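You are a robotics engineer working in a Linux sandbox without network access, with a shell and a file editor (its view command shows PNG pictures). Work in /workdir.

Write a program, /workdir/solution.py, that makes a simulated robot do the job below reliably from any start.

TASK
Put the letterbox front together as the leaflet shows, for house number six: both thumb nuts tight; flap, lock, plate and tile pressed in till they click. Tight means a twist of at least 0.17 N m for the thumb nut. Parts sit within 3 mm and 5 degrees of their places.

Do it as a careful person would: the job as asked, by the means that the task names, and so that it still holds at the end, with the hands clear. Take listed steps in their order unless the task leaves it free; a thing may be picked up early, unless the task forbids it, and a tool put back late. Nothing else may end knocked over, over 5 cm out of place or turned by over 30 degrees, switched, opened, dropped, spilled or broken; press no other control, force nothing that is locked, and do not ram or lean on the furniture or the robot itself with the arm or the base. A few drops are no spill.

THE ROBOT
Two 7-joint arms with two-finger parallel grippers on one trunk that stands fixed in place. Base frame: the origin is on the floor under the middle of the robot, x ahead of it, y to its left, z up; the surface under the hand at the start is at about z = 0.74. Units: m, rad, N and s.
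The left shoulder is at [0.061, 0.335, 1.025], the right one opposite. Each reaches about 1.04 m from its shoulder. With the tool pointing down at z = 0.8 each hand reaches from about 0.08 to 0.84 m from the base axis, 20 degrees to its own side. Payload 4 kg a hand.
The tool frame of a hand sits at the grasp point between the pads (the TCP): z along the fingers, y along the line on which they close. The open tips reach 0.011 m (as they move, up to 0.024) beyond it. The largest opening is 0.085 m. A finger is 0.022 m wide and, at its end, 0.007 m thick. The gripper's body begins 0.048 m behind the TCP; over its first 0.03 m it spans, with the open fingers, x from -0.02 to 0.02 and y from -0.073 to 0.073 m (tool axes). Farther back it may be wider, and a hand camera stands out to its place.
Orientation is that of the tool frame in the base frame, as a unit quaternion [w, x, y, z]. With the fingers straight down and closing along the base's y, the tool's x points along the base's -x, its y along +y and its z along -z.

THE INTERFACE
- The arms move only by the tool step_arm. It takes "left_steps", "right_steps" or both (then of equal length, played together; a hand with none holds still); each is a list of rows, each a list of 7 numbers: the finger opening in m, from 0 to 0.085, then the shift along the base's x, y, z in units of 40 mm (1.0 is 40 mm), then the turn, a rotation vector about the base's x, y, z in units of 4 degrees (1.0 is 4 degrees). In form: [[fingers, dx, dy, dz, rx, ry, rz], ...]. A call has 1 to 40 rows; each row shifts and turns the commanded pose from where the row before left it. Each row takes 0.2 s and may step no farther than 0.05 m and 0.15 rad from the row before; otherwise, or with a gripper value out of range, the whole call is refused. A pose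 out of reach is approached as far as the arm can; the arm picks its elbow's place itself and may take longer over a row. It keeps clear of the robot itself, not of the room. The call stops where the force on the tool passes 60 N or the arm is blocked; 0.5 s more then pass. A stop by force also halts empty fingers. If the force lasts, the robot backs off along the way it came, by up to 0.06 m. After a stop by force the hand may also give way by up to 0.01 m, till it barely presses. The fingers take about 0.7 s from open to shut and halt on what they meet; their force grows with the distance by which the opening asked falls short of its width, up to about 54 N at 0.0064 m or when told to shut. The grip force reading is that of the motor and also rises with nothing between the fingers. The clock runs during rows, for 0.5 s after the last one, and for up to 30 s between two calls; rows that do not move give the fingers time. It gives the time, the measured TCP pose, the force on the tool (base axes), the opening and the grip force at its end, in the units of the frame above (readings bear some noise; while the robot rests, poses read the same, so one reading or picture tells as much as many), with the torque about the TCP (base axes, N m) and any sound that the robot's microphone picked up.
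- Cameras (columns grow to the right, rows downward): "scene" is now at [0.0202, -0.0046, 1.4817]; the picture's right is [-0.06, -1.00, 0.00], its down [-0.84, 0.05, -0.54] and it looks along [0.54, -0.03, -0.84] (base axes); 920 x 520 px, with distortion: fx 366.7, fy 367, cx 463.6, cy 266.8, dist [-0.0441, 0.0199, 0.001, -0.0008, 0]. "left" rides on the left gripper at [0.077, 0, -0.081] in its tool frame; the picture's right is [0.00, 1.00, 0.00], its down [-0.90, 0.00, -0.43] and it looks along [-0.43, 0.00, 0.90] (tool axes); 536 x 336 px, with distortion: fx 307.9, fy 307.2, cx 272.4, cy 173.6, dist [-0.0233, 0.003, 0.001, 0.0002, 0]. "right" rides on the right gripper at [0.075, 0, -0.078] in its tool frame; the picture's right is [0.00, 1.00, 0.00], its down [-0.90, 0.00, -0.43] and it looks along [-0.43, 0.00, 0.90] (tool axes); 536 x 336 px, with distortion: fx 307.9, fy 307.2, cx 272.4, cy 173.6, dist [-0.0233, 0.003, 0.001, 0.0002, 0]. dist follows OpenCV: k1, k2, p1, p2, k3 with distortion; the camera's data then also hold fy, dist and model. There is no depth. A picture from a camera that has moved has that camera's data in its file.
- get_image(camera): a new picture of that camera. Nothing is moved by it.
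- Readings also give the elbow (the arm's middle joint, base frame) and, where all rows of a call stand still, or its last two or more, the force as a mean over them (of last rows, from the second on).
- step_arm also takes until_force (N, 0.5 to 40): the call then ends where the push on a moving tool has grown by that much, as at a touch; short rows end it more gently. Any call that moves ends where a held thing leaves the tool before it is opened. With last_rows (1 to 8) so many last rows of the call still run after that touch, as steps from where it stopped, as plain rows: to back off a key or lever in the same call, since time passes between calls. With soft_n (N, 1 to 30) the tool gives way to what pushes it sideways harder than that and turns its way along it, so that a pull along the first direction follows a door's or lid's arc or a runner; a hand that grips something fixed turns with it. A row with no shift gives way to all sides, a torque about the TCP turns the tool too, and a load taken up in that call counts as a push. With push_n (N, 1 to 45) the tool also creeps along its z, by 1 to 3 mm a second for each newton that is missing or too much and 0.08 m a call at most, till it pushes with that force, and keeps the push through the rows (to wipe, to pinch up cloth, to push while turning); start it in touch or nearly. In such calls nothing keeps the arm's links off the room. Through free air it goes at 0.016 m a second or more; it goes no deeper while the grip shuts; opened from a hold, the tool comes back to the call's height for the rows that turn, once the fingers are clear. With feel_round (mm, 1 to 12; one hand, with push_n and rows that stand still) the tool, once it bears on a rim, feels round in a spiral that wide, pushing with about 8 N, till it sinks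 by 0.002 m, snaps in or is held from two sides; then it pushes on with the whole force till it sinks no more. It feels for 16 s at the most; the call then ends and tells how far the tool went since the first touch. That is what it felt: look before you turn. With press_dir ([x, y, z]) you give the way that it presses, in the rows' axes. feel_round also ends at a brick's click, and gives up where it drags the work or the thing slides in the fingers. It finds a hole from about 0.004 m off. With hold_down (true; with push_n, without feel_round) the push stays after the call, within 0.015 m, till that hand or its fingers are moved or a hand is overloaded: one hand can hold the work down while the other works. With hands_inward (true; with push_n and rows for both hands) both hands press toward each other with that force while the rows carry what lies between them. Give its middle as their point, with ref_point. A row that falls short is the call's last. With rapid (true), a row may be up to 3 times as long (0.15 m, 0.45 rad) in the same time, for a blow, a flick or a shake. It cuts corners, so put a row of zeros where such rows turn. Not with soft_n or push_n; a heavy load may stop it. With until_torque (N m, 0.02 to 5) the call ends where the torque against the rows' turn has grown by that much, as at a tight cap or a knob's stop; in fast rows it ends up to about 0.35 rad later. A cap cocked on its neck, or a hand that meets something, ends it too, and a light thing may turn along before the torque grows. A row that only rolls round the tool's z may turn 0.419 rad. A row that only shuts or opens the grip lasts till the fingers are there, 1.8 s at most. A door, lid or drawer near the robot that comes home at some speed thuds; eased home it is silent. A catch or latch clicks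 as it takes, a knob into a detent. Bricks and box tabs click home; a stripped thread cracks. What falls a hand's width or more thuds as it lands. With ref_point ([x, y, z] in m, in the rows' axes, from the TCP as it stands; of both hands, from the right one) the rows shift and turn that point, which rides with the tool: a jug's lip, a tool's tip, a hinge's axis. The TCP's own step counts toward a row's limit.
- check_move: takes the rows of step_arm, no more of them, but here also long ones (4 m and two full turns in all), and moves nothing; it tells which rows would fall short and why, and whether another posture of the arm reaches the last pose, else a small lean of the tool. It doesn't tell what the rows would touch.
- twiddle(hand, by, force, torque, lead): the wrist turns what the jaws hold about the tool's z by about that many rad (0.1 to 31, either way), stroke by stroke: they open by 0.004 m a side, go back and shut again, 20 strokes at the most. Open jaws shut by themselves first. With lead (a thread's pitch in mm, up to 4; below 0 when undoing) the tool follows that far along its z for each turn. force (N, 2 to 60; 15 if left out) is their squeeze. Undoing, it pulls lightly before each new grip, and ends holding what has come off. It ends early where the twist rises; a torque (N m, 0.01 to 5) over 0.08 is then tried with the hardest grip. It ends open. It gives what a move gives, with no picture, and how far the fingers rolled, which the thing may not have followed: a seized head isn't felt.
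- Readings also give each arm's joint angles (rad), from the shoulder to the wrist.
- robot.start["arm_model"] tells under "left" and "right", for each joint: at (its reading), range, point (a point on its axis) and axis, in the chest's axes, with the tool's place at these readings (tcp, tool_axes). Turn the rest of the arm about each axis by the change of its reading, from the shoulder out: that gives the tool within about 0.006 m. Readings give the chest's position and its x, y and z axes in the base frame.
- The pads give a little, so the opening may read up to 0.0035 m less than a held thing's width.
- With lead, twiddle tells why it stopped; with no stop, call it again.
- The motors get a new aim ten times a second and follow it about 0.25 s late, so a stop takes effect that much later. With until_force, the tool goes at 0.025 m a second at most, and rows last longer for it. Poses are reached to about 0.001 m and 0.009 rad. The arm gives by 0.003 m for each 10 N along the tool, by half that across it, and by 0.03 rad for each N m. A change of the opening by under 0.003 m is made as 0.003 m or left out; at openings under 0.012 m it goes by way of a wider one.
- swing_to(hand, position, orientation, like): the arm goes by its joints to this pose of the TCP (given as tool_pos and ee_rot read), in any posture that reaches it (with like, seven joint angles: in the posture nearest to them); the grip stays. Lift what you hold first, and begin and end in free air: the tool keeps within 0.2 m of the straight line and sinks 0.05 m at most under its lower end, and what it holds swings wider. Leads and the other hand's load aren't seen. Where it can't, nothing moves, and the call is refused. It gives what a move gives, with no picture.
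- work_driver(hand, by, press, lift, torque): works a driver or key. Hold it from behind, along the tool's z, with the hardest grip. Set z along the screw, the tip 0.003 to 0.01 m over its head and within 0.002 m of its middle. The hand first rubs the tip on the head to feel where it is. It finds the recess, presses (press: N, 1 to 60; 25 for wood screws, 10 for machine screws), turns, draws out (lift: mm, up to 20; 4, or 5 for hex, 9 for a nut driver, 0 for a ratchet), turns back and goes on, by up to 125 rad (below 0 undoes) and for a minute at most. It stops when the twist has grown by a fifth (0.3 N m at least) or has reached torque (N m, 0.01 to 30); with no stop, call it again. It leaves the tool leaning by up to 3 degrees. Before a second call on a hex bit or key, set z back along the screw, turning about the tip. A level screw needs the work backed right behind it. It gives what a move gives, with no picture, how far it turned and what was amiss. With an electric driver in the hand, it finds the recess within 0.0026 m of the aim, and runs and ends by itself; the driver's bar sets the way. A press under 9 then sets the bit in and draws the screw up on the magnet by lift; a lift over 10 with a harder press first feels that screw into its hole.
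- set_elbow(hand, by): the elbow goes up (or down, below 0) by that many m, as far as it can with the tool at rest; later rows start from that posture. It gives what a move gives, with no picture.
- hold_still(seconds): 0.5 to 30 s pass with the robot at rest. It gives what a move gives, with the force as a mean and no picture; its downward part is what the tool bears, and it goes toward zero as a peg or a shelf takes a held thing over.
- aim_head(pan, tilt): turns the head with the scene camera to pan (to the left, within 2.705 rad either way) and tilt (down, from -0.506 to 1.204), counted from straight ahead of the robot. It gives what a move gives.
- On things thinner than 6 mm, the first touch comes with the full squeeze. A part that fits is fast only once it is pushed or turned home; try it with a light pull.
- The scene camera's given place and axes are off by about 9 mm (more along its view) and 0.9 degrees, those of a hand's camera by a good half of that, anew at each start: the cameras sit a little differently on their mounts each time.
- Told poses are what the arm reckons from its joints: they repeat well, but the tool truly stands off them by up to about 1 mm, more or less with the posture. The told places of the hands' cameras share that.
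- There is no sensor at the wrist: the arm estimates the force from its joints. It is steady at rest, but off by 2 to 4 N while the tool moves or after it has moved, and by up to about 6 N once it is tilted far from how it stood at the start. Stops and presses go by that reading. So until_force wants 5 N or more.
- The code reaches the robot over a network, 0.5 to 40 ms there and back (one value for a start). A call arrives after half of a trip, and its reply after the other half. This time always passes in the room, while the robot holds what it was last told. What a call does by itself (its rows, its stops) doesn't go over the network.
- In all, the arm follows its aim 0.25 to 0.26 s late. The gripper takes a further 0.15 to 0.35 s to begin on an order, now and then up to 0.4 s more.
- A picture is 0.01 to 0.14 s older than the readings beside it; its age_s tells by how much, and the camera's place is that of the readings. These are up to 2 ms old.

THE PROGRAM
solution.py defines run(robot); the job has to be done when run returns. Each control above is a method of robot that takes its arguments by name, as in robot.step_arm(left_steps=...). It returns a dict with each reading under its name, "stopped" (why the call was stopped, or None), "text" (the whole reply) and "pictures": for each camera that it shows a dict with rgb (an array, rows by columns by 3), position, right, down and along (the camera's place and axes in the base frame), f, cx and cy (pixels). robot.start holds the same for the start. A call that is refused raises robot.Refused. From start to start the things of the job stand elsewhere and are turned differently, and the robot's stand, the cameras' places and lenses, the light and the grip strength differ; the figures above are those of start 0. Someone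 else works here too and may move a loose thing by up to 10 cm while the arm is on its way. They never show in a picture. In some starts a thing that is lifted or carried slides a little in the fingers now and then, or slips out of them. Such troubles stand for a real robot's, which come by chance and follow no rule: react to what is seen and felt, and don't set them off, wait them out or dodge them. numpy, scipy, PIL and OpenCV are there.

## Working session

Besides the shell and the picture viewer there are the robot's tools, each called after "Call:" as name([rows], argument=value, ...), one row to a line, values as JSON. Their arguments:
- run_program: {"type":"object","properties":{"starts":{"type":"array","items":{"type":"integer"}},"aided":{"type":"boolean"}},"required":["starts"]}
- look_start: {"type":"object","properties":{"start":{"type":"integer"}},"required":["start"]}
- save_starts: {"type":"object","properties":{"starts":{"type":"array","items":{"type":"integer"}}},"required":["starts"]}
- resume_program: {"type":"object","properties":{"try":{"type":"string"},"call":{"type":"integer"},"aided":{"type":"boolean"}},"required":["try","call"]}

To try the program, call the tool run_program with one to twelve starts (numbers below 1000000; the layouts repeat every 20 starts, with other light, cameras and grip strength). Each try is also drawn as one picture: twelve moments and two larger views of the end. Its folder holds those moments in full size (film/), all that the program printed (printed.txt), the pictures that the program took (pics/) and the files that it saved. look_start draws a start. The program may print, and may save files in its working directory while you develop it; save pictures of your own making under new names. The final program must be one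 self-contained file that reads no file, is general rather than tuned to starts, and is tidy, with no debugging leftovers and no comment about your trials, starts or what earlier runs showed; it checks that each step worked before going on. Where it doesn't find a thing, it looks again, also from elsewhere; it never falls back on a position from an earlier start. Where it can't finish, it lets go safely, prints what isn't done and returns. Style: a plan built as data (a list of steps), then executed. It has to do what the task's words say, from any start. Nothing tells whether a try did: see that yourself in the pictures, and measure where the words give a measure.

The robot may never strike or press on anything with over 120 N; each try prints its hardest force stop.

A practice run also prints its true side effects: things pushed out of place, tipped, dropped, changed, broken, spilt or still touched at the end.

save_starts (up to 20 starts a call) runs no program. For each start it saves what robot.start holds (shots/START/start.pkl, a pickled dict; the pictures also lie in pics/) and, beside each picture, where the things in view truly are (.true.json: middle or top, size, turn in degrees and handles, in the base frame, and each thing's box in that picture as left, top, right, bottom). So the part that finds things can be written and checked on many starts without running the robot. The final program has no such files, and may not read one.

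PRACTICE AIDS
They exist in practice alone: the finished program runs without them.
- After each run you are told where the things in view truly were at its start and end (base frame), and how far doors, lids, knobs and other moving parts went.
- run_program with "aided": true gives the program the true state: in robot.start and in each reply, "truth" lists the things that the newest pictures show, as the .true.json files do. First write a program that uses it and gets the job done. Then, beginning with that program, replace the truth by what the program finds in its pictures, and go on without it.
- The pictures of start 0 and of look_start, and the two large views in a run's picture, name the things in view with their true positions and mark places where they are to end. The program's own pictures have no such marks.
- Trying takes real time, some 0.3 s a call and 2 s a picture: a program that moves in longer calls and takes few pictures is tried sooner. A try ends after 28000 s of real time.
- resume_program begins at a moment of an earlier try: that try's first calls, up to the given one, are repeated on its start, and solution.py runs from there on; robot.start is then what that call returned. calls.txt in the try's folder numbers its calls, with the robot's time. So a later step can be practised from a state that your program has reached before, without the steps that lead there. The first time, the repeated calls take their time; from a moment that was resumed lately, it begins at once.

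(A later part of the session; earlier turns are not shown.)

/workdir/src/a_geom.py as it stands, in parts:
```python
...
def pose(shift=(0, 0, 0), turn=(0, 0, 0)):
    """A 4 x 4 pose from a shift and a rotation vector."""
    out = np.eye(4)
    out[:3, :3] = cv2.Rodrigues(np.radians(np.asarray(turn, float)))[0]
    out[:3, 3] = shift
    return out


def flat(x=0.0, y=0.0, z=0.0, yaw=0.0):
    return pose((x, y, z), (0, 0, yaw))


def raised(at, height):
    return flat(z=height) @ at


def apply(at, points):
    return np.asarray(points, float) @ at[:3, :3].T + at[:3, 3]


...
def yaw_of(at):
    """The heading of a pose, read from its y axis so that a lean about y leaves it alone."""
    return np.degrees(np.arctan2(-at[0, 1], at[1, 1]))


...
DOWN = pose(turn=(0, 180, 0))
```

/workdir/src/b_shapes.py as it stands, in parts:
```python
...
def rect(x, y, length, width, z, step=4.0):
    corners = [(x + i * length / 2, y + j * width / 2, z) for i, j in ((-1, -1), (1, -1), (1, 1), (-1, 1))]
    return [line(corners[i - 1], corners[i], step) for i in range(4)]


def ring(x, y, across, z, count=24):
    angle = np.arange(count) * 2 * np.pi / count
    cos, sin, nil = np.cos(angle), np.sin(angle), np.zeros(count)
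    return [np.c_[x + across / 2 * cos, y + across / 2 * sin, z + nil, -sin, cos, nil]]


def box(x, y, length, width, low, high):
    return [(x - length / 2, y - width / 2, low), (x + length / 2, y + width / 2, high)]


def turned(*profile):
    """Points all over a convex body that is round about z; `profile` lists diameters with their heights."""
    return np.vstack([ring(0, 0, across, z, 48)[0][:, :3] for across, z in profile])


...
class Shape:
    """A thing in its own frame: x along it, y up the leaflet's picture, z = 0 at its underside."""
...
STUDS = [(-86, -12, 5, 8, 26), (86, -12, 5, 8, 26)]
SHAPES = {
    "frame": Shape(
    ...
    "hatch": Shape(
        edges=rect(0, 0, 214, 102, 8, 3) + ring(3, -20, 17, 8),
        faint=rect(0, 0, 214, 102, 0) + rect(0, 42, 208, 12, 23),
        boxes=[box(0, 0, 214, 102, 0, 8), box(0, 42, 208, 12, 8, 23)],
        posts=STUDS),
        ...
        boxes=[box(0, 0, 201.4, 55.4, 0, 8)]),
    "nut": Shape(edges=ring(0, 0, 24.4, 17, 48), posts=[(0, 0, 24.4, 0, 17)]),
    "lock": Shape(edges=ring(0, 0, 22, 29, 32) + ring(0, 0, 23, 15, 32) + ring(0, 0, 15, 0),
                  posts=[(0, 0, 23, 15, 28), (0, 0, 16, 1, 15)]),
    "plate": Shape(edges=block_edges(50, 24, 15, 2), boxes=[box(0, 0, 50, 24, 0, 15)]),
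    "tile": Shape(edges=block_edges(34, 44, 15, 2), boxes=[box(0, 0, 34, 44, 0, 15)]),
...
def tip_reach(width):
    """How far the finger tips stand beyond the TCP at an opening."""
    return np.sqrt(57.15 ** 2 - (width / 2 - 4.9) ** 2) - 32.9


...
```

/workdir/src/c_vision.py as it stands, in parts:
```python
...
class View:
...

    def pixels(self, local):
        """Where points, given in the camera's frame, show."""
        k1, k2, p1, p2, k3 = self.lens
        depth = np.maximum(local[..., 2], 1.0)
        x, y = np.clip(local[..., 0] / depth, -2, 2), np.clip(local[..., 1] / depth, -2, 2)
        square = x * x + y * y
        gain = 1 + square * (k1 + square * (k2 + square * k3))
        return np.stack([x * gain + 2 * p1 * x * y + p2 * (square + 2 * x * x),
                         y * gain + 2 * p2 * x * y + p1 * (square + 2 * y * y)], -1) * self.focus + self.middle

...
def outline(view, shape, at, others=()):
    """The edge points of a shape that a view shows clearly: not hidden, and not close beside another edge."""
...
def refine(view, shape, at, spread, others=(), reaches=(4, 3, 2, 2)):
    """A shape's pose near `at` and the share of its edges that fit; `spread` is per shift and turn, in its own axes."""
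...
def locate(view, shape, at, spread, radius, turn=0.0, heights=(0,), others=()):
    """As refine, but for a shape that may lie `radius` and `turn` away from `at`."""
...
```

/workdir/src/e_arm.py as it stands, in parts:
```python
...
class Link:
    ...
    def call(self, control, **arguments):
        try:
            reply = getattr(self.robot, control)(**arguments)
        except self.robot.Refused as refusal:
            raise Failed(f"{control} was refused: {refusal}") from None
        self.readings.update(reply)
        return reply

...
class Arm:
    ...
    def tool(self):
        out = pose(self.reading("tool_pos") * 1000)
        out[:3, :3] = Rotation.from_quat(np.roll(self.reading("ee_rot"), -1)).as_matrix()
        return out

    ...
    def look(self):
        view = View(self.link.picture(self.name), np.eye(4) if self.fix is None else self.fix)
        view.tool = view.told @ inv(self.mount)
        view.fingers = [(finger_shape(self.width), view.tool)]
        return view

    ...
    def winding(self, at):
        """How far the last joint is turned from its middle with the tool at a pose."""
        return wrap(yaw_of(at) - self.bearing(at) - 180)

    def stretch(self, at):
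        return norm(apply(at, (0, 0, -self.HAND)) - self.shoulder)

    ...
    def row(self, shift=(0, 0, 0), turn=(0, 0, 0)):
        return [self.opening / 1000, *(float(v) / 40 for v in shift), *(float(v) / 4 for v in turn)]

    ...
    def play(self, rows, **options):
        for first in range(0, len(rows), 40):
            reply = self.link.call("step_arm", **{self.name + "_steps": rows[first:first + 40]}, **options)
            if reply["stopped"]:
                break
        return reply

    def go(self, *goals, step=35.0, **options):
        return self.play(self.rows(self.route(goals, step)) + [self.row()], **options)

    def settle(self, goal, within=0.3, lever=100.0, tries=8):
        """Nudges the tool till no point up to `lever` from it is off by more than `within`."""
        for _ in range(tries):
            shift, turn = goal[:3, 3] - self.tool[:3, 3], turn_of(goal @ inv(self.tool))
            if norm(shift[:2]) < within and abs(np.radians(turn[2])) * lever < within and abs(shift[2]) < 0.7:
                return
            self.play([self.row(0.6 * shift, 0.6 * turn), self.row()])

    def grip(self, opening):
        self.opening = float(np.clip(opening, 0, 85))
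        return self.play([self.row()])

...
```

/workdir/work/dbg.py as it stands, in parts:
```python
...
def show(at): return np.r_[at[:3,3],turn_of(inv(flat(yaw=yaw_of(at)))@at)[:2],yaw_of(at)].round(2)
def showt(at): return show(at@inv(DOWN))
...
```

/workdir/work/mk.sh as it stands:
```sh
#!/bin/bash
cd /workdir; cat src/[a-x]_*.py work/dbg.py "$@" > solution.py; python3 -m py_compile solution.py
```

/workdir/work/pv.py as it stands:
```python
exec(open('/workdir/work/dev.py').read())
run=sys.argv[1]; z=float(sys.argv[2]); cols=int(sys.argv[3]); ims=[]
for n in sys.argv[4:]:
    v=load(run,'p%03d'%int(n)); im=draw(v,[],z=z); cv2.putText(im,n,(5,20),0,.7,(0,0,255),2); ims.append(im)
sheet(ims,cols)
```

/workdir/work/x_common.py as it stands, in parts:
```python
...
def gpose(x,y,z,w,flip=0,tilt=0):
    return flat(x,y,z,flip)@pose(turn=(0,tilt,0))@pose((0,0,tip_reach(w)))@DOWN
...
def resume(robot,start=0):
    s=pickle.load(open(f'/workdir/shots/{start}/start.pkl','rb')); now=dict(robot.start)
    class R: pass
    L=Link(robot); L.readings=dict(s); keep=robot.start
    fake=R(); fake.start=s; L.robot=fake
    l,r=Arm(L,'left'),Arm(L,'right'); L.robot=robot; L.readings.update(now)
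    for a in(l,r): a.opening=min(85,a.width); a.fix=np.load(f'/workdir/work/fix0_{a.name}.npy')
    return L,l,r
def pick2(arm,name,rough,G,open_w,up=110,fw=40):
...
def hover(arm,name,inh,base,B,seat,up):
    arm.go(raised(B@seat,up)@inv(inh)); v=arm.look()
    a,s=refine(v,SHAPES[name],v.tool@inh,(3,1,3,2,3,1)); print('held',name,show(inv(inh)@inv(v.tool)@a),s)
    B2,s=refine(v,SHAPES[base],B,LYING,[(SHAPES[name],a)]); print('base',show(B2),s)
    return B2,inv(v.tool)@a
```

View /workdir/work/a.png

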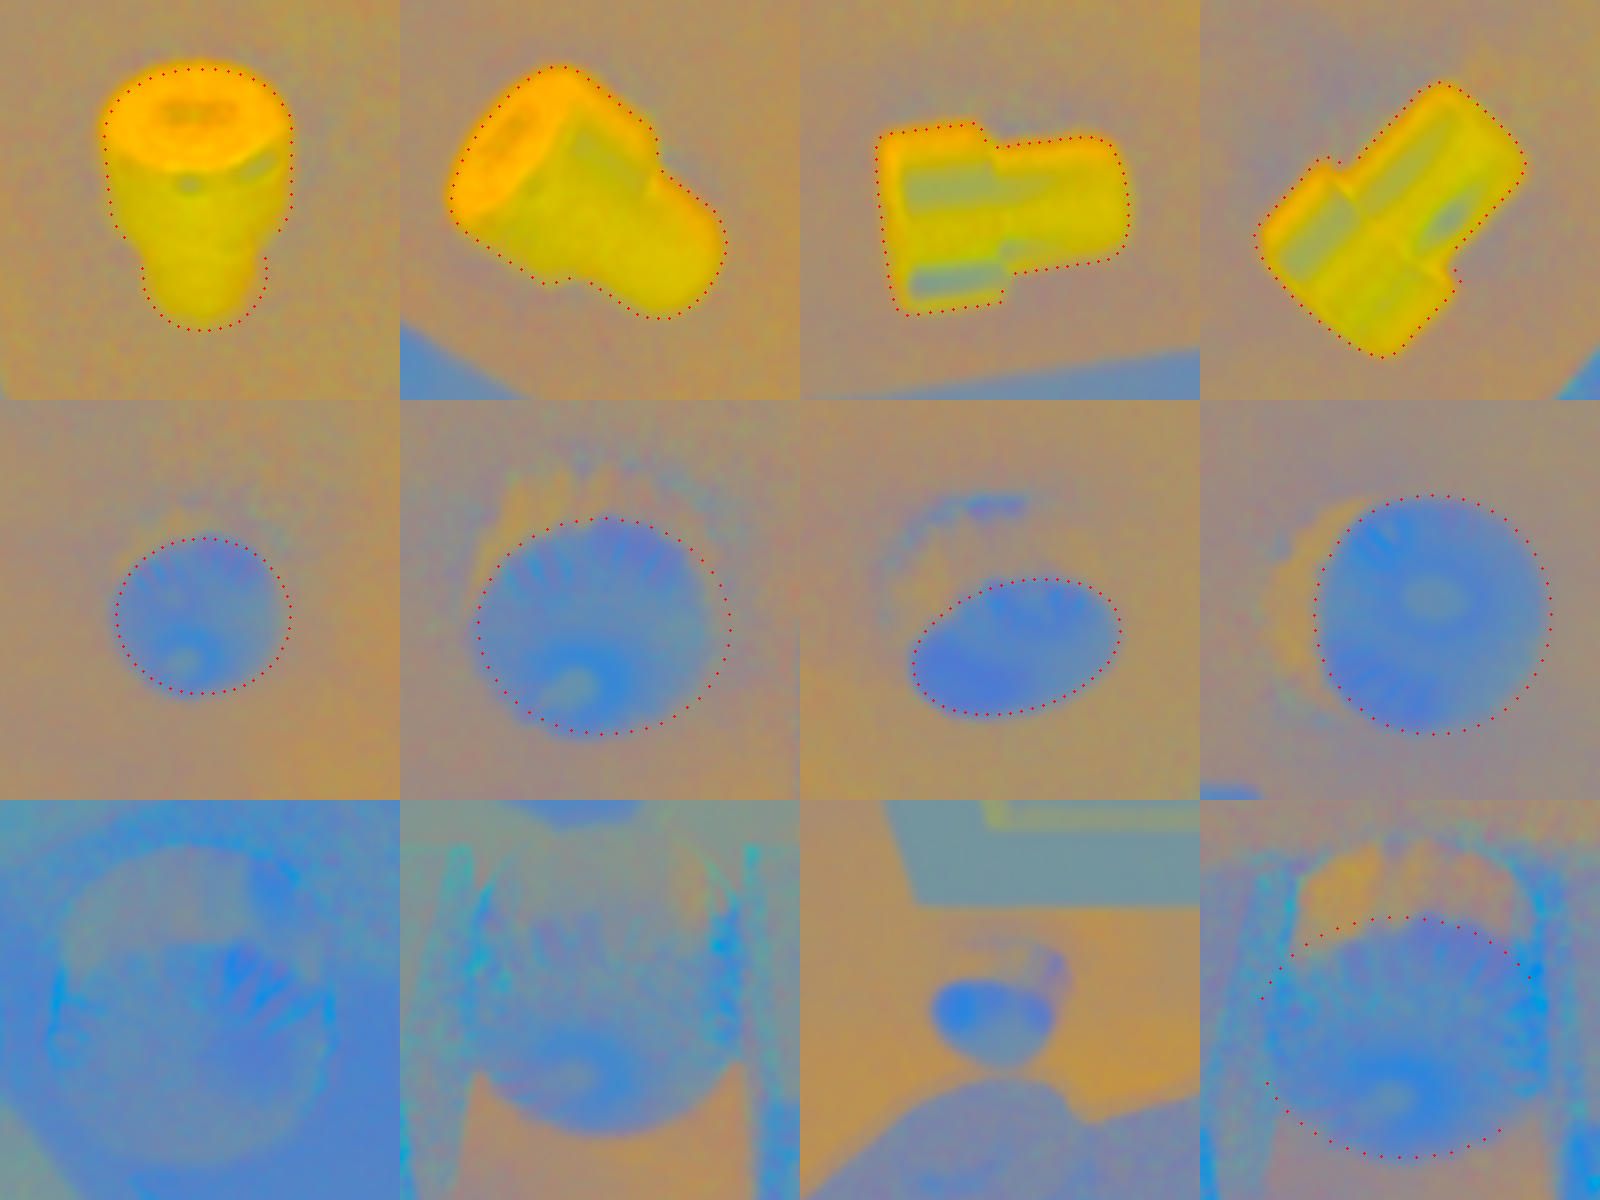

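```bash
cd /workdir && python3 - <<'E'
p='src/b_shapes.py'; s=open(p).read()
a=s.index('    "nut": Shape('); b=s.index('    "plate": Shape(')
s=s[:a]+'''    "nut": Shape(bodies=[turned((24.3, 17.5), (21, 18.7), (12, 20))], posts=[(0, 0, 24, 0, 17)]),
    "lock": Shape(bodies=LOCK),
    "lying lock": Shape(bodies=[apply(LOCK_LIES, body) for body in LOCK]),
'''+s[b:]
s=s.replace('''SHAPES = {''','''LOCK = [turned((22.5, 16.5), (22.5, 27.3), (21.5, 28.5), (19, 29)), turned((11, 0), (14.5, 0.8), (16, 2.5), (16, 16.5))]
LOCK_LIES = pose((0, 0, 10.6), (0, -77, 0)) @ flat(z=-14.5)
SHAPES = {''')
s=s.replace("rect(0, 0, 214, 102, 8, 3) + ring(3, -20, 17, 8)","rect(0, 0, 214.6, 102.4, 8.7, 3) + ring(3, -20, 17, 8.7)").replace("box(0, 0, 214, 102, 0, 8), box(0, 42, 208, 12, 8, 23)","box(0, 0, 214, 102, 0, 8.7), box(0, 42, 208, 12, 8, 23)")
open(p,'w').write(s)
p='src/c_vision.py'; s=open(p).read()
s=s.replace('''    def pixels(self, local):''','''    def by_hue(self):
        """This view without light and shade, in which shiny things show their outline."""
        out = copy.copy(self)
        logs = np.log(cv2.GaussianBlur(self.rgb / self.rgb.mean((0, 1)), (0, 0), 0.7) + 0.1)
        out.tone = (200 * (logs - logs.mean(2, keepdims=True))).astype(np.float32)
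        return out

    def pixels(self, local):''')
open(p,'w').write(s)
p='src/a_geom.py'; s=open(p).read(); open(p,'w').write('import copy\n'+s)
E
cat > work/x3.py <<'E'
def tz(L,*n): print([(t['name'],t['centre'],t['yaw'],t['tilt']) for t in L.call('get_image',camera='right').get('truth',[]) if t['name'] in n])
def press(r,L):
    for f in (10,18,26,34,42):
        rr=r.play([r.row()]*5,push_n=f)
        if 'heard' in rr['text']: break
def run(robot):
    L,l,r=resume(robot); r.opening=85
    P=flat(498.7,-16.5,775,-93.3)
    r.go(raised(r.tool,100))
    r.go(flat(316,-252,751+90,-99+180)@DOWN@pose((0,0,0))); v=r.look().by_hue()
    A,s=locate(v,SHAPES['lying lock'],flat(316,-252,740,-99),(3,3,1,.1,.1,6),4,10); print(show(A),s)
    K=A@LOCK_LIES; head=apply(K,(0,0,22.5))
    T=flat(*head,yaw_of(A)+180)@pose(turn=(0,45,0))@pose((0,0,tip_reach(22)-4))@DOWN; print(showt(T))
    r.opening=40
    r.go(raised(T,60)@pose((0,0,-20))); r.look(); r.go(T@pose((0,0,-25))); r.go(T,step=8); r.grip(0); r.look()
    inh=inv(T)@K
    r.go(raised(T,110)); r.look()
    opts=[]
    for yaw in range(0,360,30):
        S=P@flat(3,-8,8-16.5,yaw); G=S@inv(inh); opts.append((abs(r.winding(G))+0.3*(r.stretch(G)-500),yaw)); print(yaw,showt(G),r.winding(G),r.stretch(G))
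    S=P@flat(3,-8,8-16.5,min(opts)[1]); G=S@inv(inh)
    r.go(raised(G,70)); v=r.look(); print(refine(v,SHAPES['panel'],P,(3,3,1,.2,.2,1))[1],show(refine(v,SHAPES['panel'],P,(3,3,1,.2,.2,1))[0]))
    r.go(raised(G,21)); r.look()
    r.play([r.row((0,0,-2))]*9,until_force=6); r.look(); print('goal',showt(G))
    r.grip(34); r.go(r.tool@pose((0,0,-40))); tz(L,'lock barrel')
    T=P@flat(3,-8,8)@gpose(0,0,2,22,0); T=min((T@pose(turn=(0,0,a)) for a in(0,90,180,270)),key=lambda t:abs(r.winding(t)))
    r.go(raised(T,70)@pose((60,0,0))); r.look()
    r.go(raised(T,30)); r.go(raised(T,4),step=8); r.grip(0); r.look()
    press(r,L); r.grip(34); r.go(raised(T,80)); tz(L,'lock barrel')
    for name,rough,w,seat in (('tile',flat(504,-238,740,-43),44,flat(46,0,5)),('plate',flat(722,-261,740,-40),24,flat(-41,8,5))):
        G=min((gpose(0,0,5,w,f) for f in(0,180)),key=lambda g:abs(r.winding(P@seat@g))+abs(r.winding(rough@g)))
        inh=pick2(r,name,rough,G,w+14,up=80,fw=10)
        B,i2=hover(r,name,inh,'panel',P,seat,70)
        B,i2=hover(r,name,inh,'panel',B,seat,25)
        T=B@seat@inv(inh); print('goal',showt(T))
        r.go(raised(T,7)); r.settle(raised(T,7),tries=3,lever=25); r.look()
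        r.play([r.row((0,0,-2))]*6,until_force=6); r.look()
        r.play([r.row()]*3,push_n=10,feel_round=2); r.look()
        press(r,L); r.grip(w+8); r.go(raised(T,90)); tz(L,'number tile','mail plate')
E
work/mk.sh work/x_common.py work/x3.py
```

```text
(no output)
```

Call:
resume_program(try="010_start0", call=162, aided=true)

```text
start 0: the program ran to its end; ended at 454 s after 85 calls; force stops 0; side effects: none; picture: runs/013_start0/film.png
truly, at the start (base frame, m): letterbox frame middle [0.534, -0.02, 0.757], turned -93.0 degrees; letterbox hatch middle [0.602, 0.293, 0.753], turned -75.0 degrees; face panel middle [0.402, 0.253, 0.756], turned -117.0 degrees; slot flap middle [0.345, -0.045, 0.75], turned -82.0 degrees; thumb nut middle [0.429, -0.189, 0.75], turned -31.0 degrees; thumb nut middle [0.421, -0.267, 0.75], turned -100.0 degrees; lock barrel middle [0.316, -0.252, 0.751], turned -99.0 degrees; mail plate middle [0.722, -0.261, 0.747], turned -40.0 degrees; number tile middle [0.504, -0.238, 0.747], turned -43.0 degrees; letterbox leaflet middle [0.804, 0.112, 0.873], turned -93.0 degrees; panel rest middle [0.402, 0.253, 0.746], turned -117.0 degrees; boxwood sprig middle [0.521, 0.5, 0.815], turned -90.0 degrees; boxwood sprig middle [0.601, 0.5, 0.815], turned -90.0 degrees
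truly, at the end (base frame, m): letterbox frame middle [0.534, -0.02, 0.757], turned -93.0 degrees; letterbox hatch middle [0.512, -0.019, 0.779], turned -93.0 degrees; face panel middle [0.5, -0.018, 0.78], turned -93.0 degrees; slot flap middle [0.592, -0.024, 0.777], turned -93.0 degrees; thumb nut middle [0.495, -0.104, 0.794], turned -44.0 degrees; thumb nut middle [0.421, -0.267, 0.75], turned -100.0 degrees; lock barrel middle [0.492, -0.021, 0.787], turned 29.0 degrees; mail plate middle [0.51, 0.023, 0.788], turned -93.0 degrees; number tile middle [0.498, -0.064, 0.788], turned -93.0 degrees; boxwood sprig middle [0.521, 0.5, 0.815], turned -90.0 degrees; boxwood sprig middle [0.521, 0.58, 0.815], turned -90.0 degrees; panel rest middle [0.402, 0.253, 0.746], turned -117.0 degrees; pot lid middle [0.395, 0.54, 0.762], turned -90.0 degrees; letterbox leaflet middle [0.804, 0.112, 0.873], turned -93.0 degrees; boxwood sprig middle [0.601, 0.5, 0.815], turned -90.0 degrees; boxwood sprig middle [0.601, 0.58, 0.815], turned -90.0 degrees
231
  [64] 418.0 step_arm r  [ 721.7  -259.2   791.      0.08   -0.21  139.29] F [0.6, 0.7, -1.0] w 38.0 
  [65] picture right
again [ 721.16 -259.48  739.77    0.     -0.    -40.04] 0.86
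  [66] 419.3 step_arm r  [ 721.7  -259.2   769.     -0.03   -0.25  139.29] F [0.1, 1.4, 1.0] w 38.0 
  [67] 420.8 step_arm r  [ 721.7  -259.1   769.3    -0.33    0.24  139.29] F [0.4, 1.7, 1.5] w 23.9 
  [68] picture right
gripped [ 721.51 -258.43  739.88   -0.      0.    -41.06] 0.819672131147541
  free [ 721.23 -258.26  739.02   -0.08   -0.16  -40.9 ] 0.8852459016393442
  [69] 422.6 step_arm r  [ 721.6  -260.3   868.6     0.47    0.05  139.14] F [1.7, 1.5, -0.2] w 23.9 
  [70] 425.5 step_arm r  [508.6   23.9  879.3   -0.25   0.4   87.  ] F [0.2, -0.4, -0.3] w 23.9 
  [71] picture right
held plate [-0.45 -0.   -1.29  0.31  0.74  0.09] 1.0
base [500.3  -16.68 775.12  -0.    -0.   -93.04] 0.7054263565891473
  [72] 426.6 step_arm r  [509.1   22.7  834.5   -0.25   0.4   87.08] F [1.2, 0.8, 0.3] w 23.9 
  [73] picture right
held plate [-0.44 -0.04 -1.18  0.3  -0.24  0.09] 0.9180327868852459
base [500.46 -16.33 775.31   0.    -0.   -93.03] 0.7314814814814815
goal [509.78  23.35 809.88  -0.36   0.47  87.31]
  [74] 427.5 step_arm r  [509.8   23.2  817.3   -0.74   0.55  87.57] F [0.8, 0.6, -0.1] w 23.9 
  [75] picture right
  [76] 429.2 step_arm r {'until_force': 6} [509.7   24.1  810.8   -0.74   0.55  87.57] F [0.7, 0.6, 0.8] w 23.9 ["stopped in row 6 (right hand): the force on the tool changed by as much as was asked; the commanded pose now lies on the row's line, as far along as the tool got"]
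  [77] picture right
  [78] 446.3 step_arm r {'push_n': 10, 'feel_round': 2} [509.3   23.7  810.5   -0.9    0.22  87.25] F [2.7, 1.2, 9.1] w 23.9 ['the right tool went since the first touch: [-0.0004, -0.0004, -0.0001]']
  [79] picture right
  [80] 447.8 step_arm r {'push_n': 10} [509.4   23.9  810.5   -0.9    0.22  87.25] F [2.8, 1.1, 9.5] w 23.9 
  [81] 449.3 step_arm r {'push_n': 18} [509.6   24.3  810.1   -0.98   0.14  87.25] F [0.4, 0.2, 18.6] w 23.9 
  [82] 450.8 step_arm r {'push_n': 26} [509.4   24.1  809.2   -0.65   0.15  87.25] F [-1.6, -2.6, 25.6] w 23.9 ['heard: snap']
  [83] 452.3 step_arm r  [510.2   23.9  809.1   -0.57   0.07  87.25] F [2.1, 1.3, 0.3] w 32.8 
  [84] 453.6 step_arm r  [508.4   21.9  884.5   -0.58   0.55  87.25] F [0.7, 1.4, -1.3] w 32.8 
  [85] picture right
[('mail plate', [0.51, 0.023, 0.788], -93.0, 0), ('number tile', [0.498, -0.064, 0.788], -93.0, 0)]
```

```bash
cd /workdir && grep -v "picture" runs/013_start0/printed.txt | sed 's/np.float64//g; s/step_arm//; s/; the commanded pose.*//' | cut -c1-250
```

```text
  [1] 326.6  r  [ 494.2  -103.4   908.2     0.06    0.57  -94.94] F [0.3, 1.3, -0.2] w 85.3 
  [2] 332.3  r  [ 316.3  -250.3   840.5    -0.3    -0.35   81.4 ] F [1.7, 1.2, 0.2] w 85.3 
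[ 315.79 -251.3   740.35   -0.     -0.    -98.28] 0.9411764705882353
[ 318.94 -229.64  766.83   -0.     45.     81.72]
  [4] 334.4  r  [ 321.   -215.9   841.4    -0.07   45.27   81.6 ] F [0.2, -0.2, -1.6] w 40.0 
  [6] 335.5  r  [ 321.6  -211.8   784.2     0.     45.2    81.56] F [0.6, 0.8, -0.4] w 40.0 
  [7] 337.0  r  [ 318.8  -230.2   767.3     0.08   45.13   81.53] F [1.0, 2.2, -1.1] w 40.0 
  [8] 338.3  r  [ 318.9  -230.1   767.4     0.04   44.69   81.56] F [0.6, 2.5, -1.4] w 22.9 
  [10] 339.9  r  [ 318.6  -229.3   877.2    -0.09   45.12   81.95] F [-0.1, 0.4, -3.0] w 22.9 
0 [489.93 -29.58 805.9   -0.   -32.    86.7 ] -128.75305230101526 444.9430459045409
30 [495.28 -28.47 805.9   -0.   -32.   116.7 ] -98.51575659444609 534.2706376020865
60 [499.37 -24.83 805.9   -0.   -32.   146.7 ] -68.58161286418124 617.4590364814908
90 [501.08 -19.64 805.9   -0.   -32.   176.7 ] -38.92500591104806 678.0365755980923
120 [ 499.97  -14.29  805.9    -0.    -32.   -153.3 ] -9.451550172960367 707.001289211109
150 [ 496.34  -10.21  805.9    -0.    -32.   -123.3 ] 19.97457873818246 700.6125598056157
180 [491.15  -8.49 805.9   -0.   -32.   -93.3 ] 49.49940932023742 659.6700967346095
210 [485.8  -9.6 805.9  -0.  -32.  -63.3] 79.24745560484473 589.6556931132942
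240 [481.72 -13.24 805.9   -0.   -32.   -33.3 ] 109.29124592252606 501.87975541160114
270 [480.   -18.43 805.9   -0.   -32.    -3.3 ] 139.62721683166376 416.4196834635363
300 [481.11 -23.78 805.9   -0.   -32.    26.7 ] 170.1684168337157 365.0864660302942
330 [484.74 -27.86 805.9   -0.   -32.    56.7 ] -159.23563192502772 377.2015265972316
  [12] 344.6  r  [ 500.1   -13.7   874.5     0.22  -32.04 -153.11] F [0.0, 0.4, -0.1] w 22.9 
0.748 [498.2  -17.52 775.81   0.1   -0.07 -92.76]
  [14] 345.8  r  [ 500.3   -14.3   827.3    -0.14  -31.69 -153.24] F [-0.5, 0.3, 0.6] w 22.9 
  [16] 347.8  r {'until_force': 6} [ 500.8   -14.3   816.7    -0.12  -31.59 -153.23] F [1.1, 1.0, -3.4] w 22.9 ["stopped in row 8 (right hand): the force on the tool changed by as much as was asked
goal [ 499.97  -14.29  805.9    -0.    -32.   -153.3 ]
  [18] 348.9  r  [ 500.6   -14.2   819.1    -0.12  -31.59 -153.23] F [0.6, 1.1, -1.1] w 34.3 
  [19] 350.1  r  [ 520.1    -5.8   853.6    -0.36  -30.64 -153.73] F [0.9, 0.3, -0.6] w 34.3 
[('lock barrel', [0.491, -0.02, 0.792], 29.0, 1)]
  [21] 352.1  r  [550.2  -22.2  878.     0.26  -1.14 176.79] F [0.0, 0.9, -0.3] w 34.3 
  [23] 353.4  r  [489.2  -17.8  839.     0.    -0.11 176.91] F [1.8, 0.1, 0.5] w 34.3 
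  [24] 354.9  r  [491.5  -19.4  812.9    0.01  -0.23 176.91] F [0.3, 0.8, 1.0] w 34.3 
  [25] 356.0  r  [491.5  -19.4  813.     0.01  -0.23 176.91] F [0.1, 0.8, 1.3] w 22.4 
  [27] 357.5  r {'push_n': 10} [491.6  -19.4  808.4    0.01  -0.23 176.91] F [-2.0, -0.3, 9.4] w 22.4 
  [28] 359.0  r {'push_n': 18} [491.6  -19.4  807.9    0.    -0.11 176.79] F [-4.3, -1.8, 17.6] w 22.4 
  [29] 360.5  r {'push_n': 26} [491.6  -19.4  807.9    0.    -0.11 176.79] F [-6.8, -4.0, 26.5] w 22.4 
  [30] 362.0  r {'push_n': 34} [491.6  -19.4  807.9    0.    -0.11 176.79] F [-9.1, -5.5, 33.5] w 22.4 
  [31] 363.5  r {'push_n': 42} [491.6  -19.3  807.9    0.    -0.11 176.79] F [-11.4, -7.3, 42.0] w 22.4 
  [32] 365.7  r  [491.4  -20.1  808.1    0.12  -0.34 176.91] F [-0.1, 1.0, 0.4] w 34.1 
  [33] 367.0  r  [490.   -18.8  865.4   -0.01   0.23 176.56] F [1.0, 1.8, -1.1] w 34.1 
[('lock barrel', [0.491, -0.021, 0.787], 29.0, 1)]
  [35] 371.5  r  [ 498.1  -230.9   846.5    -0.11   -0.04  -43.18] F [1.4, 1.8, -1.2] w 85.3 
found tile [ 504.19 -237.8   740.     -0.     -0.    -42.92] 1.0
  [37] 372.6  r  [ 503.7  -238.1   788.1     0.02    0.26  -42.82] F [0.2, 0.7, 0.7] w 58.5 
again [ 504.32 -237.71  740.15    0.     -0.01  -42.83] 0.9649122807017544
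  [39] 373.9  r  [ 504.3  -237.8   767.      0.02    0.26  -42.82] F [1.5, -0.2, 1.5] w 58.5 
  [40] 375.7  r  [ 504.9  -237.8   766.9     0.26   -0.02  -42.82] F [1.4, 0.0, 0.9] w 43.9 
gripped [ 504.39 -237.43  740.04   -0.     -0.01  -43.23] 0.68
  free [ 505.07 -238.51  738.8    -0.05   -1.31  -42.99] 0.89
  [42] 377.5  r  [ 504.6  -237.4   867.     -0.32   -0.13  -42.82] F [-0.3, 0.2, -0.6] w 43.9 
  [43] 379.6  r  [495.6  -63.1  875.9    0.64   0.18 -93.  ] F [0.3, -0.1, 0.4] w 43.9 
held tile [ 1.38 -0.3  -1.46 -0.08 -0.75 -0.  ] 0.8181818181818182
base [499.3  -17.06 774.97   0.    -0.   -92.87] 0.7647058823529411
  [45] 380.7  r  [497.8  -63.7  832.3    0.24   0.25 -92.43] F [0.6, -0.2, 0.1] w 43.9 
held tile [ 1.94  0.27 -2.11 -0.44 -1.86  0.03] 0.8068181818181818
base [499.17 -17.27 775.14   0.    -0.01 -93.02] 0.6774193548387096
goal [497.21 -63.87 807.19   0.31   0.05 -92.59]
  [47] 381.6  r  [496.5  -64.1  813.9    0.09  -0.24 -92.43] F [0.6, 0.9, 0.7] w 43.9 
  [48] 382.5  r  [497.3  -63.9  814.4    0.09  -0.24 -92.43] F [0.3, 1.3, 0.7] w 43.9 
  [50] 384.0  r {'until_force': 6} [497.3  -63.7  810.4    0.09  -0.24 -92.43] F [0.0, 0.8, 1.1] w 43.9 ["stopped in row 5 (right hand): the force on the tool changed by as much as was asked
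  [52] 401.1  r {'push_n': 10, 'feel_round': 2} [496.9  -65.1  808.     0.15   0.49 -91.95] F [-0.4, 2.0, 7.2] w 43.9 ['the right tool went since the first touch: [0.0, -0.0012, -0.0022]']
  [54] 402.7  r {'push_n': 10} [497.2  -65.   808.     0.23   0.41 -92.76] F [-0.2, 1.7, 9.1] w 43.9 
  [55] 404.2  r {'push_n': 18} [497.3  -64.8  807.9    0.23   0.41 -92.76] F [-2.7, 0.0, 18.1] w 43.9 
  [56] 405.7  r {'push_n': 26} [497.2  -64.8  807.8    0.47   0.5  -92.76] F [-5.1, -0.6, 27.0] w 43.9 
  [57] 407.2  r {'push_n': 34} [497.2  -64.7  807.6    0.55   0.58 -92.92] F [-7.2, -2.0, 33.9] w 43.9 
  [58] 408.7  r {'push_n': 42} [497.   -65.1  806.8    0.4    0.41 -92.76] F [-9.3, -4.6, 42.2] w 43.9 ['heard: snap']
  [59] 410.6  r  [497.   -65.2  806.8    0.23   0.41 -92.92] F [1.0, 1.8, 0.1] w 52.8 
  [60] 411.9  r  [496.9  -65.6  874.5   -0.08   0.08 -92.43] F [0.1, 1.5, -0.3] w 52.8 
[('mail plate', [0.722, -0.261, 0.747], -40.0, 0), ('number tile', [0.498, -0.064, 0.788], -93.0, 0)]
  [62] 416.4  r  [ 729.   -266.7   848.3    -0.03   -0.25  139.76] F [-0.1, 1.2, -0.7] w 85.3 
found plate [ 721.78 -259.4   739.94   -0.      0.    -40.84] 0.7980769230769231
  [64] 418.0  r  [ 721.7  -259.2   791.      0.08   -0.21  139.29] F [0.6, 0.7, -1.0] w 38.0 
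again [ 721.16 -259.48  739.77    0.     -0.    -40.04] 0.86
  [66] 419.3  r  [ 721.7  -259.2   769.     -0.03   -0.25  139.29] F [0.1, 1.4, 1.0] w 38.0 
  [67] 420.8  r  [ 721.7  -259.1   769.3    -0.33    0.24  139.29] F [0.4, 1.7, 1.5] w 23.9 
gripped [ 721.51 -258.43  739.88   -0.      0.    -41.06] 0.819672131147541
  free [ 721.23 -258.26  739.02   -0.08   -0.16  -40.9 ] 0.8852459016393442
  [69] 422.6  r  [ 721.6  -260.3   868.6     0.47    0.05  139.14] F [1.7, 1.5, -0.2] w 23.9 
  [70] 425.5  r  [508.6   23.9  879.3   -0.25   0.4   87.  ] F [0.2, -0.4, -0.3] w 23.9 
held plate [-0.45 -0.   -1.29  0.31  0.74  0.09] 1.0
base [500.3  -16.68 775.12  -0.    -0.   -93.04] 0.7054263565891473
  [72] 426.6  r  [509.1   22.7  834.5   -0.25   0.4   87.08] F [1.2, 0.8, 0.3] w 23.9 
held plate [-0.44 -0.04 -1.18  0.3  -0.24  0.09] 0.9180327868852459
base [500.46 -16.33 775.31   0.    -0.   -93.03] 0.7314814814814815
goal [509.78  23.35 809.88  -0.36   0.47  87.31]
  [74] 427.5  r  [509.8   23.2  817.3   -0.74   0.55  87.57] F [0.8, 0.6, -0.1] w 23.9 
  [76] 429.2  r {'until_force': 6} [509.7   24.1  810.8   -0.74   0.55  87.57] F [0.7, 0.6, 0.8] w 23.9 ["stopped in row 6 (right hand): the force on the tool changed by as much as was asked
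  [78] 446.3  r {'push_n': 10, 'feel_round': 2} [509.3   23.7  810.5   -0.9    0.22  87.25] F [2.7, 1.2, 9.1] w 23.9 ['the right tool went since the first touch: [-0.0004, -0.0004, -0.0001]']
  [80] 447.8  r {'push_n': 10} [509.4   23.9  810.5   -0.9    0.22  87.25] F [2.8, 1.1, 9.5] w 23.9 
  [81] 449.3  r {'push_n': 18} [509.6   24.3  810.1   -0.98   0.14  87.25] F [0.4, 0.2, 18.6] w 23.9 
  [82] 450.8  r {'push_n': 26} [509.4   24.1  809.2   -0.65   0.15  87.25] F [-1.6, -2.6, 25.6] w 23.9 ['heard: snap']
  [83] 452.3  r  [510.2   23.9  809.1   -0.57   0.07  87.25] F [2.1, 1.3, 0.3] w 32.8 
  [84] 453.6  r  [508.4   21.9  884.5   -0.58   0.55  87.25] F [0.7, 1.4, -1.3] w 32.8 
[('mail plate', [0.51, 0.023, 0.788], -93.0, 0), ('number tile', [0.498, -0.064, 0.788], -93.0, 0)]
```

```bash
cd /workdir && python3 work/pv.py 013 1.0 3 5 9 13 15 17 20 22 26 34 44 51 85
```

```text
(no output)
```

View /workdir/work/a.png

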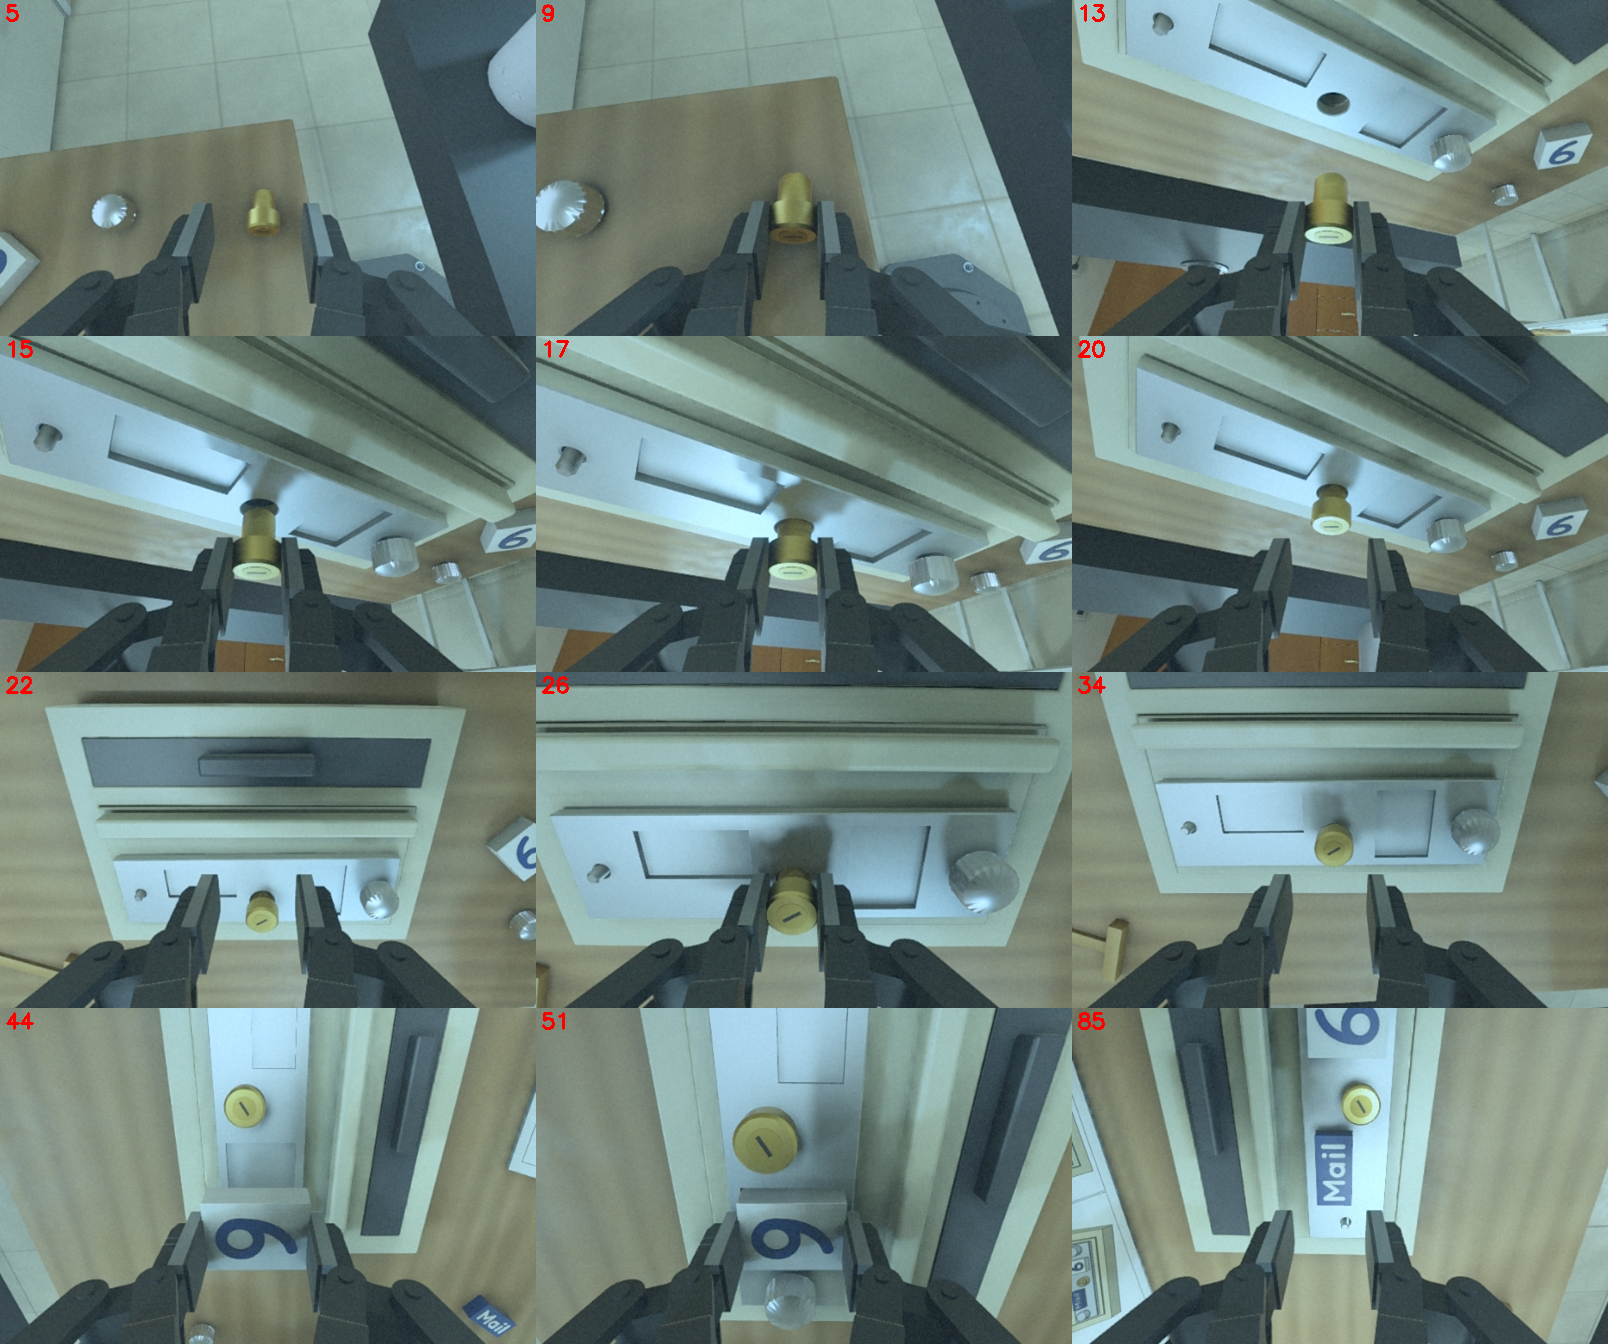

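```bash
cd /workdir && cat > work/x3.py <<'E'
def tz(L,*n): print([(t['name'],t['centre'],t['yaw'],t['tilt']) for t in L.call('get_image',camera='right').get('truth',[]) if t['name'] in n])
def run(robot):
    L,l,r=resume(robot); r.opening=0
    T=flat(491.5,-19.6,802+24,180)@DOWN
    r.go(raised(T,30)); r.go(raised(T,5),step=8); r.play([r.row((0,0,-2))]*6,until_force=6)
    for f in (5,8,12,18,26,34,42):
        rr=r.play([r.row()]*5,push_n=f)
        if 'heard' in rr['text']: break
    r.go(raised(T,60)); r.grip(60); tz(L,'lock barrel')
E
work/mk.sh work/x_common.py work/x3.py; tail -2 runs/013_start0/calls.txt
```

```text
246 453.6 s step_arm
247 453.6 s get_image
```

Call:
resume_program(try="013_start0", call=246, aided=true)

```text
start 0: the program ran to its end; ended at 469 s after 10 calls; force stops 0; side effects: none; picture: runs/014_start0/film.png
truly, at the start (base frame, m): letterbox frame middle [0.534, -0.02, 0.757], turned -93.0 degrees; letterbox hatch middle [0.602, 0.293, 0.753], turned -75.0 degrees; face panel middle [0.402, 0.253, 0.756], turned -117.0 degrees; slot flap middle [0.345, -0.045, 0.75], turned -82.0 degrees; thumb nut middle [0.429, -0.189, 0.75], turned -31.0 degrees; thumb nut middle [0.421, -0.267, 0.75], turned -100.0 degrees; lock barrel middle [0.316, -0.252, 0.751], turned -99.0 degrees; mail plate middle [0.722, -0.261, 0.747], turned -40.0 degrees; number tile middle [0.504, -0.238, 0.747], turned -43.0 degrees; letterbox leaflet middle [0.804, 0.112, 0.873], turned -93.0 degrees; panel rest middle [0.402, 0.253, 0.746], turned -117.0 degrees; boxwood sprig middle [0.521, 0.5, 0.815], turned -90.0 degrees; boxwood sprig middle [0.601, 0.5, 0.815], turned -90.0 degrees
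truly, at the end (base frame, m): letterbox frame middle [0.534, -0.02, 0.757], turned -93.0 degrees; letterbox hatch middle [0.512, -0.019, 0.779], turned -93.0 degrees; face panel middle [0.5, -0.018, 0.78], turned -93.0 degrees; slot flap middle [0.592, -0.024, 0.777], turned -93.0 degrees; thumb nut middle [0.495, -0.104, 0.794], turned -44.0 degrees; thumb nut middle [0.421, -0.267, 0.75], turned -100.0 degrees; lock barrel middle [0.492, -0.021, 0.782], turned 29.0 degrees; mail plate middle [0.51, 0.023, 0.788], turned -93.0 degrees; number tile middle [0.498, -0.064, 0.788], turned -93.0 degrees; boxwood sprig middle [0.521, 0.5, 0.815], turned -90.0 degrees; boxwood sprig middle [0.521, 0.58, 0.815], turned -90.0 degrees; pot lid middle [0.395, 0.54, 0.762], turned -90.0 degrees; panel rest middle [0.402, 0.253, 0.746], turned -117.0 degrees; boxwood sprig middle [0.601, 0.5, 0.815], turned -90.0 degrees; letterbox leaflet middle [0.804, 0.112, 0.873], turned -93.0 degrees; boxwood sprig middle [0.601, 0.58, 0.815], turned -90.0 degrees
  [1] 456.9 step_arm r  [ 491.3   -19.5   855.6     0.12    0.46 -179.66] F [0.9, 3.1, 0.4] w 0.0 
  [2] 458.4 step_arm r  [490.9  -19.2  831.2    0.11   0.   179.66] F [0.6, 1.2, 0.6] w 0.0 
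  [3] 460.1 step_arm r {'until_force': 6} [491.6  -19.5  825.5    0.23   0.   179.66] F [0.3, 1.6, 1.2] w 0.0 ["stopped in row 6 (right hand): the force on the tool changed by as much as was asked; the commanded pose now lies on the row's line, as far along as the tool got"]
  [4] 461.6 step_arm r {'push_n': 5} [491.7  -19.5  825.4    0.11   0.11 179.66] F [-0.8, 0.8, 5.6] w 0.0 
  [5] 463.1 step_arm r {'push_n': 8} [491.8  -19.2  825.4    0.11   0.   179.66] F [-1.1, 0.3, 7.5] w 0.0 
  [6] 464.6 step_arm r {'push_n': 12} [491.6  -19.   824.6    0.11   0.11 179.66] F [-2.3, 0.3, 11.7] w 0.0 
  [7] 466.1 step_arm r {'push_n': 18} [491.7  -19.6  819.7    0.11   0.11 179.66] F [-3.0, -2.4, 16.2] w 0.0 ['heard: snap']
  [8] 467.2 step_arm r  [ 491.2   -19.6   877.2    -0.12   -0.23 -179.77] F [2.2, 0.9, -0.6] w 0.0 
  [9] 468.5 step_arm r  [ 491.2   -19.5   876.7    -0.12   -0.23 -179.77] F [1.8, 0.6, 0.3] w 60.1 
  [10] picture right
[('lock barrel', [0.492, -0.021, 0.782], 29.0, 0)]
```

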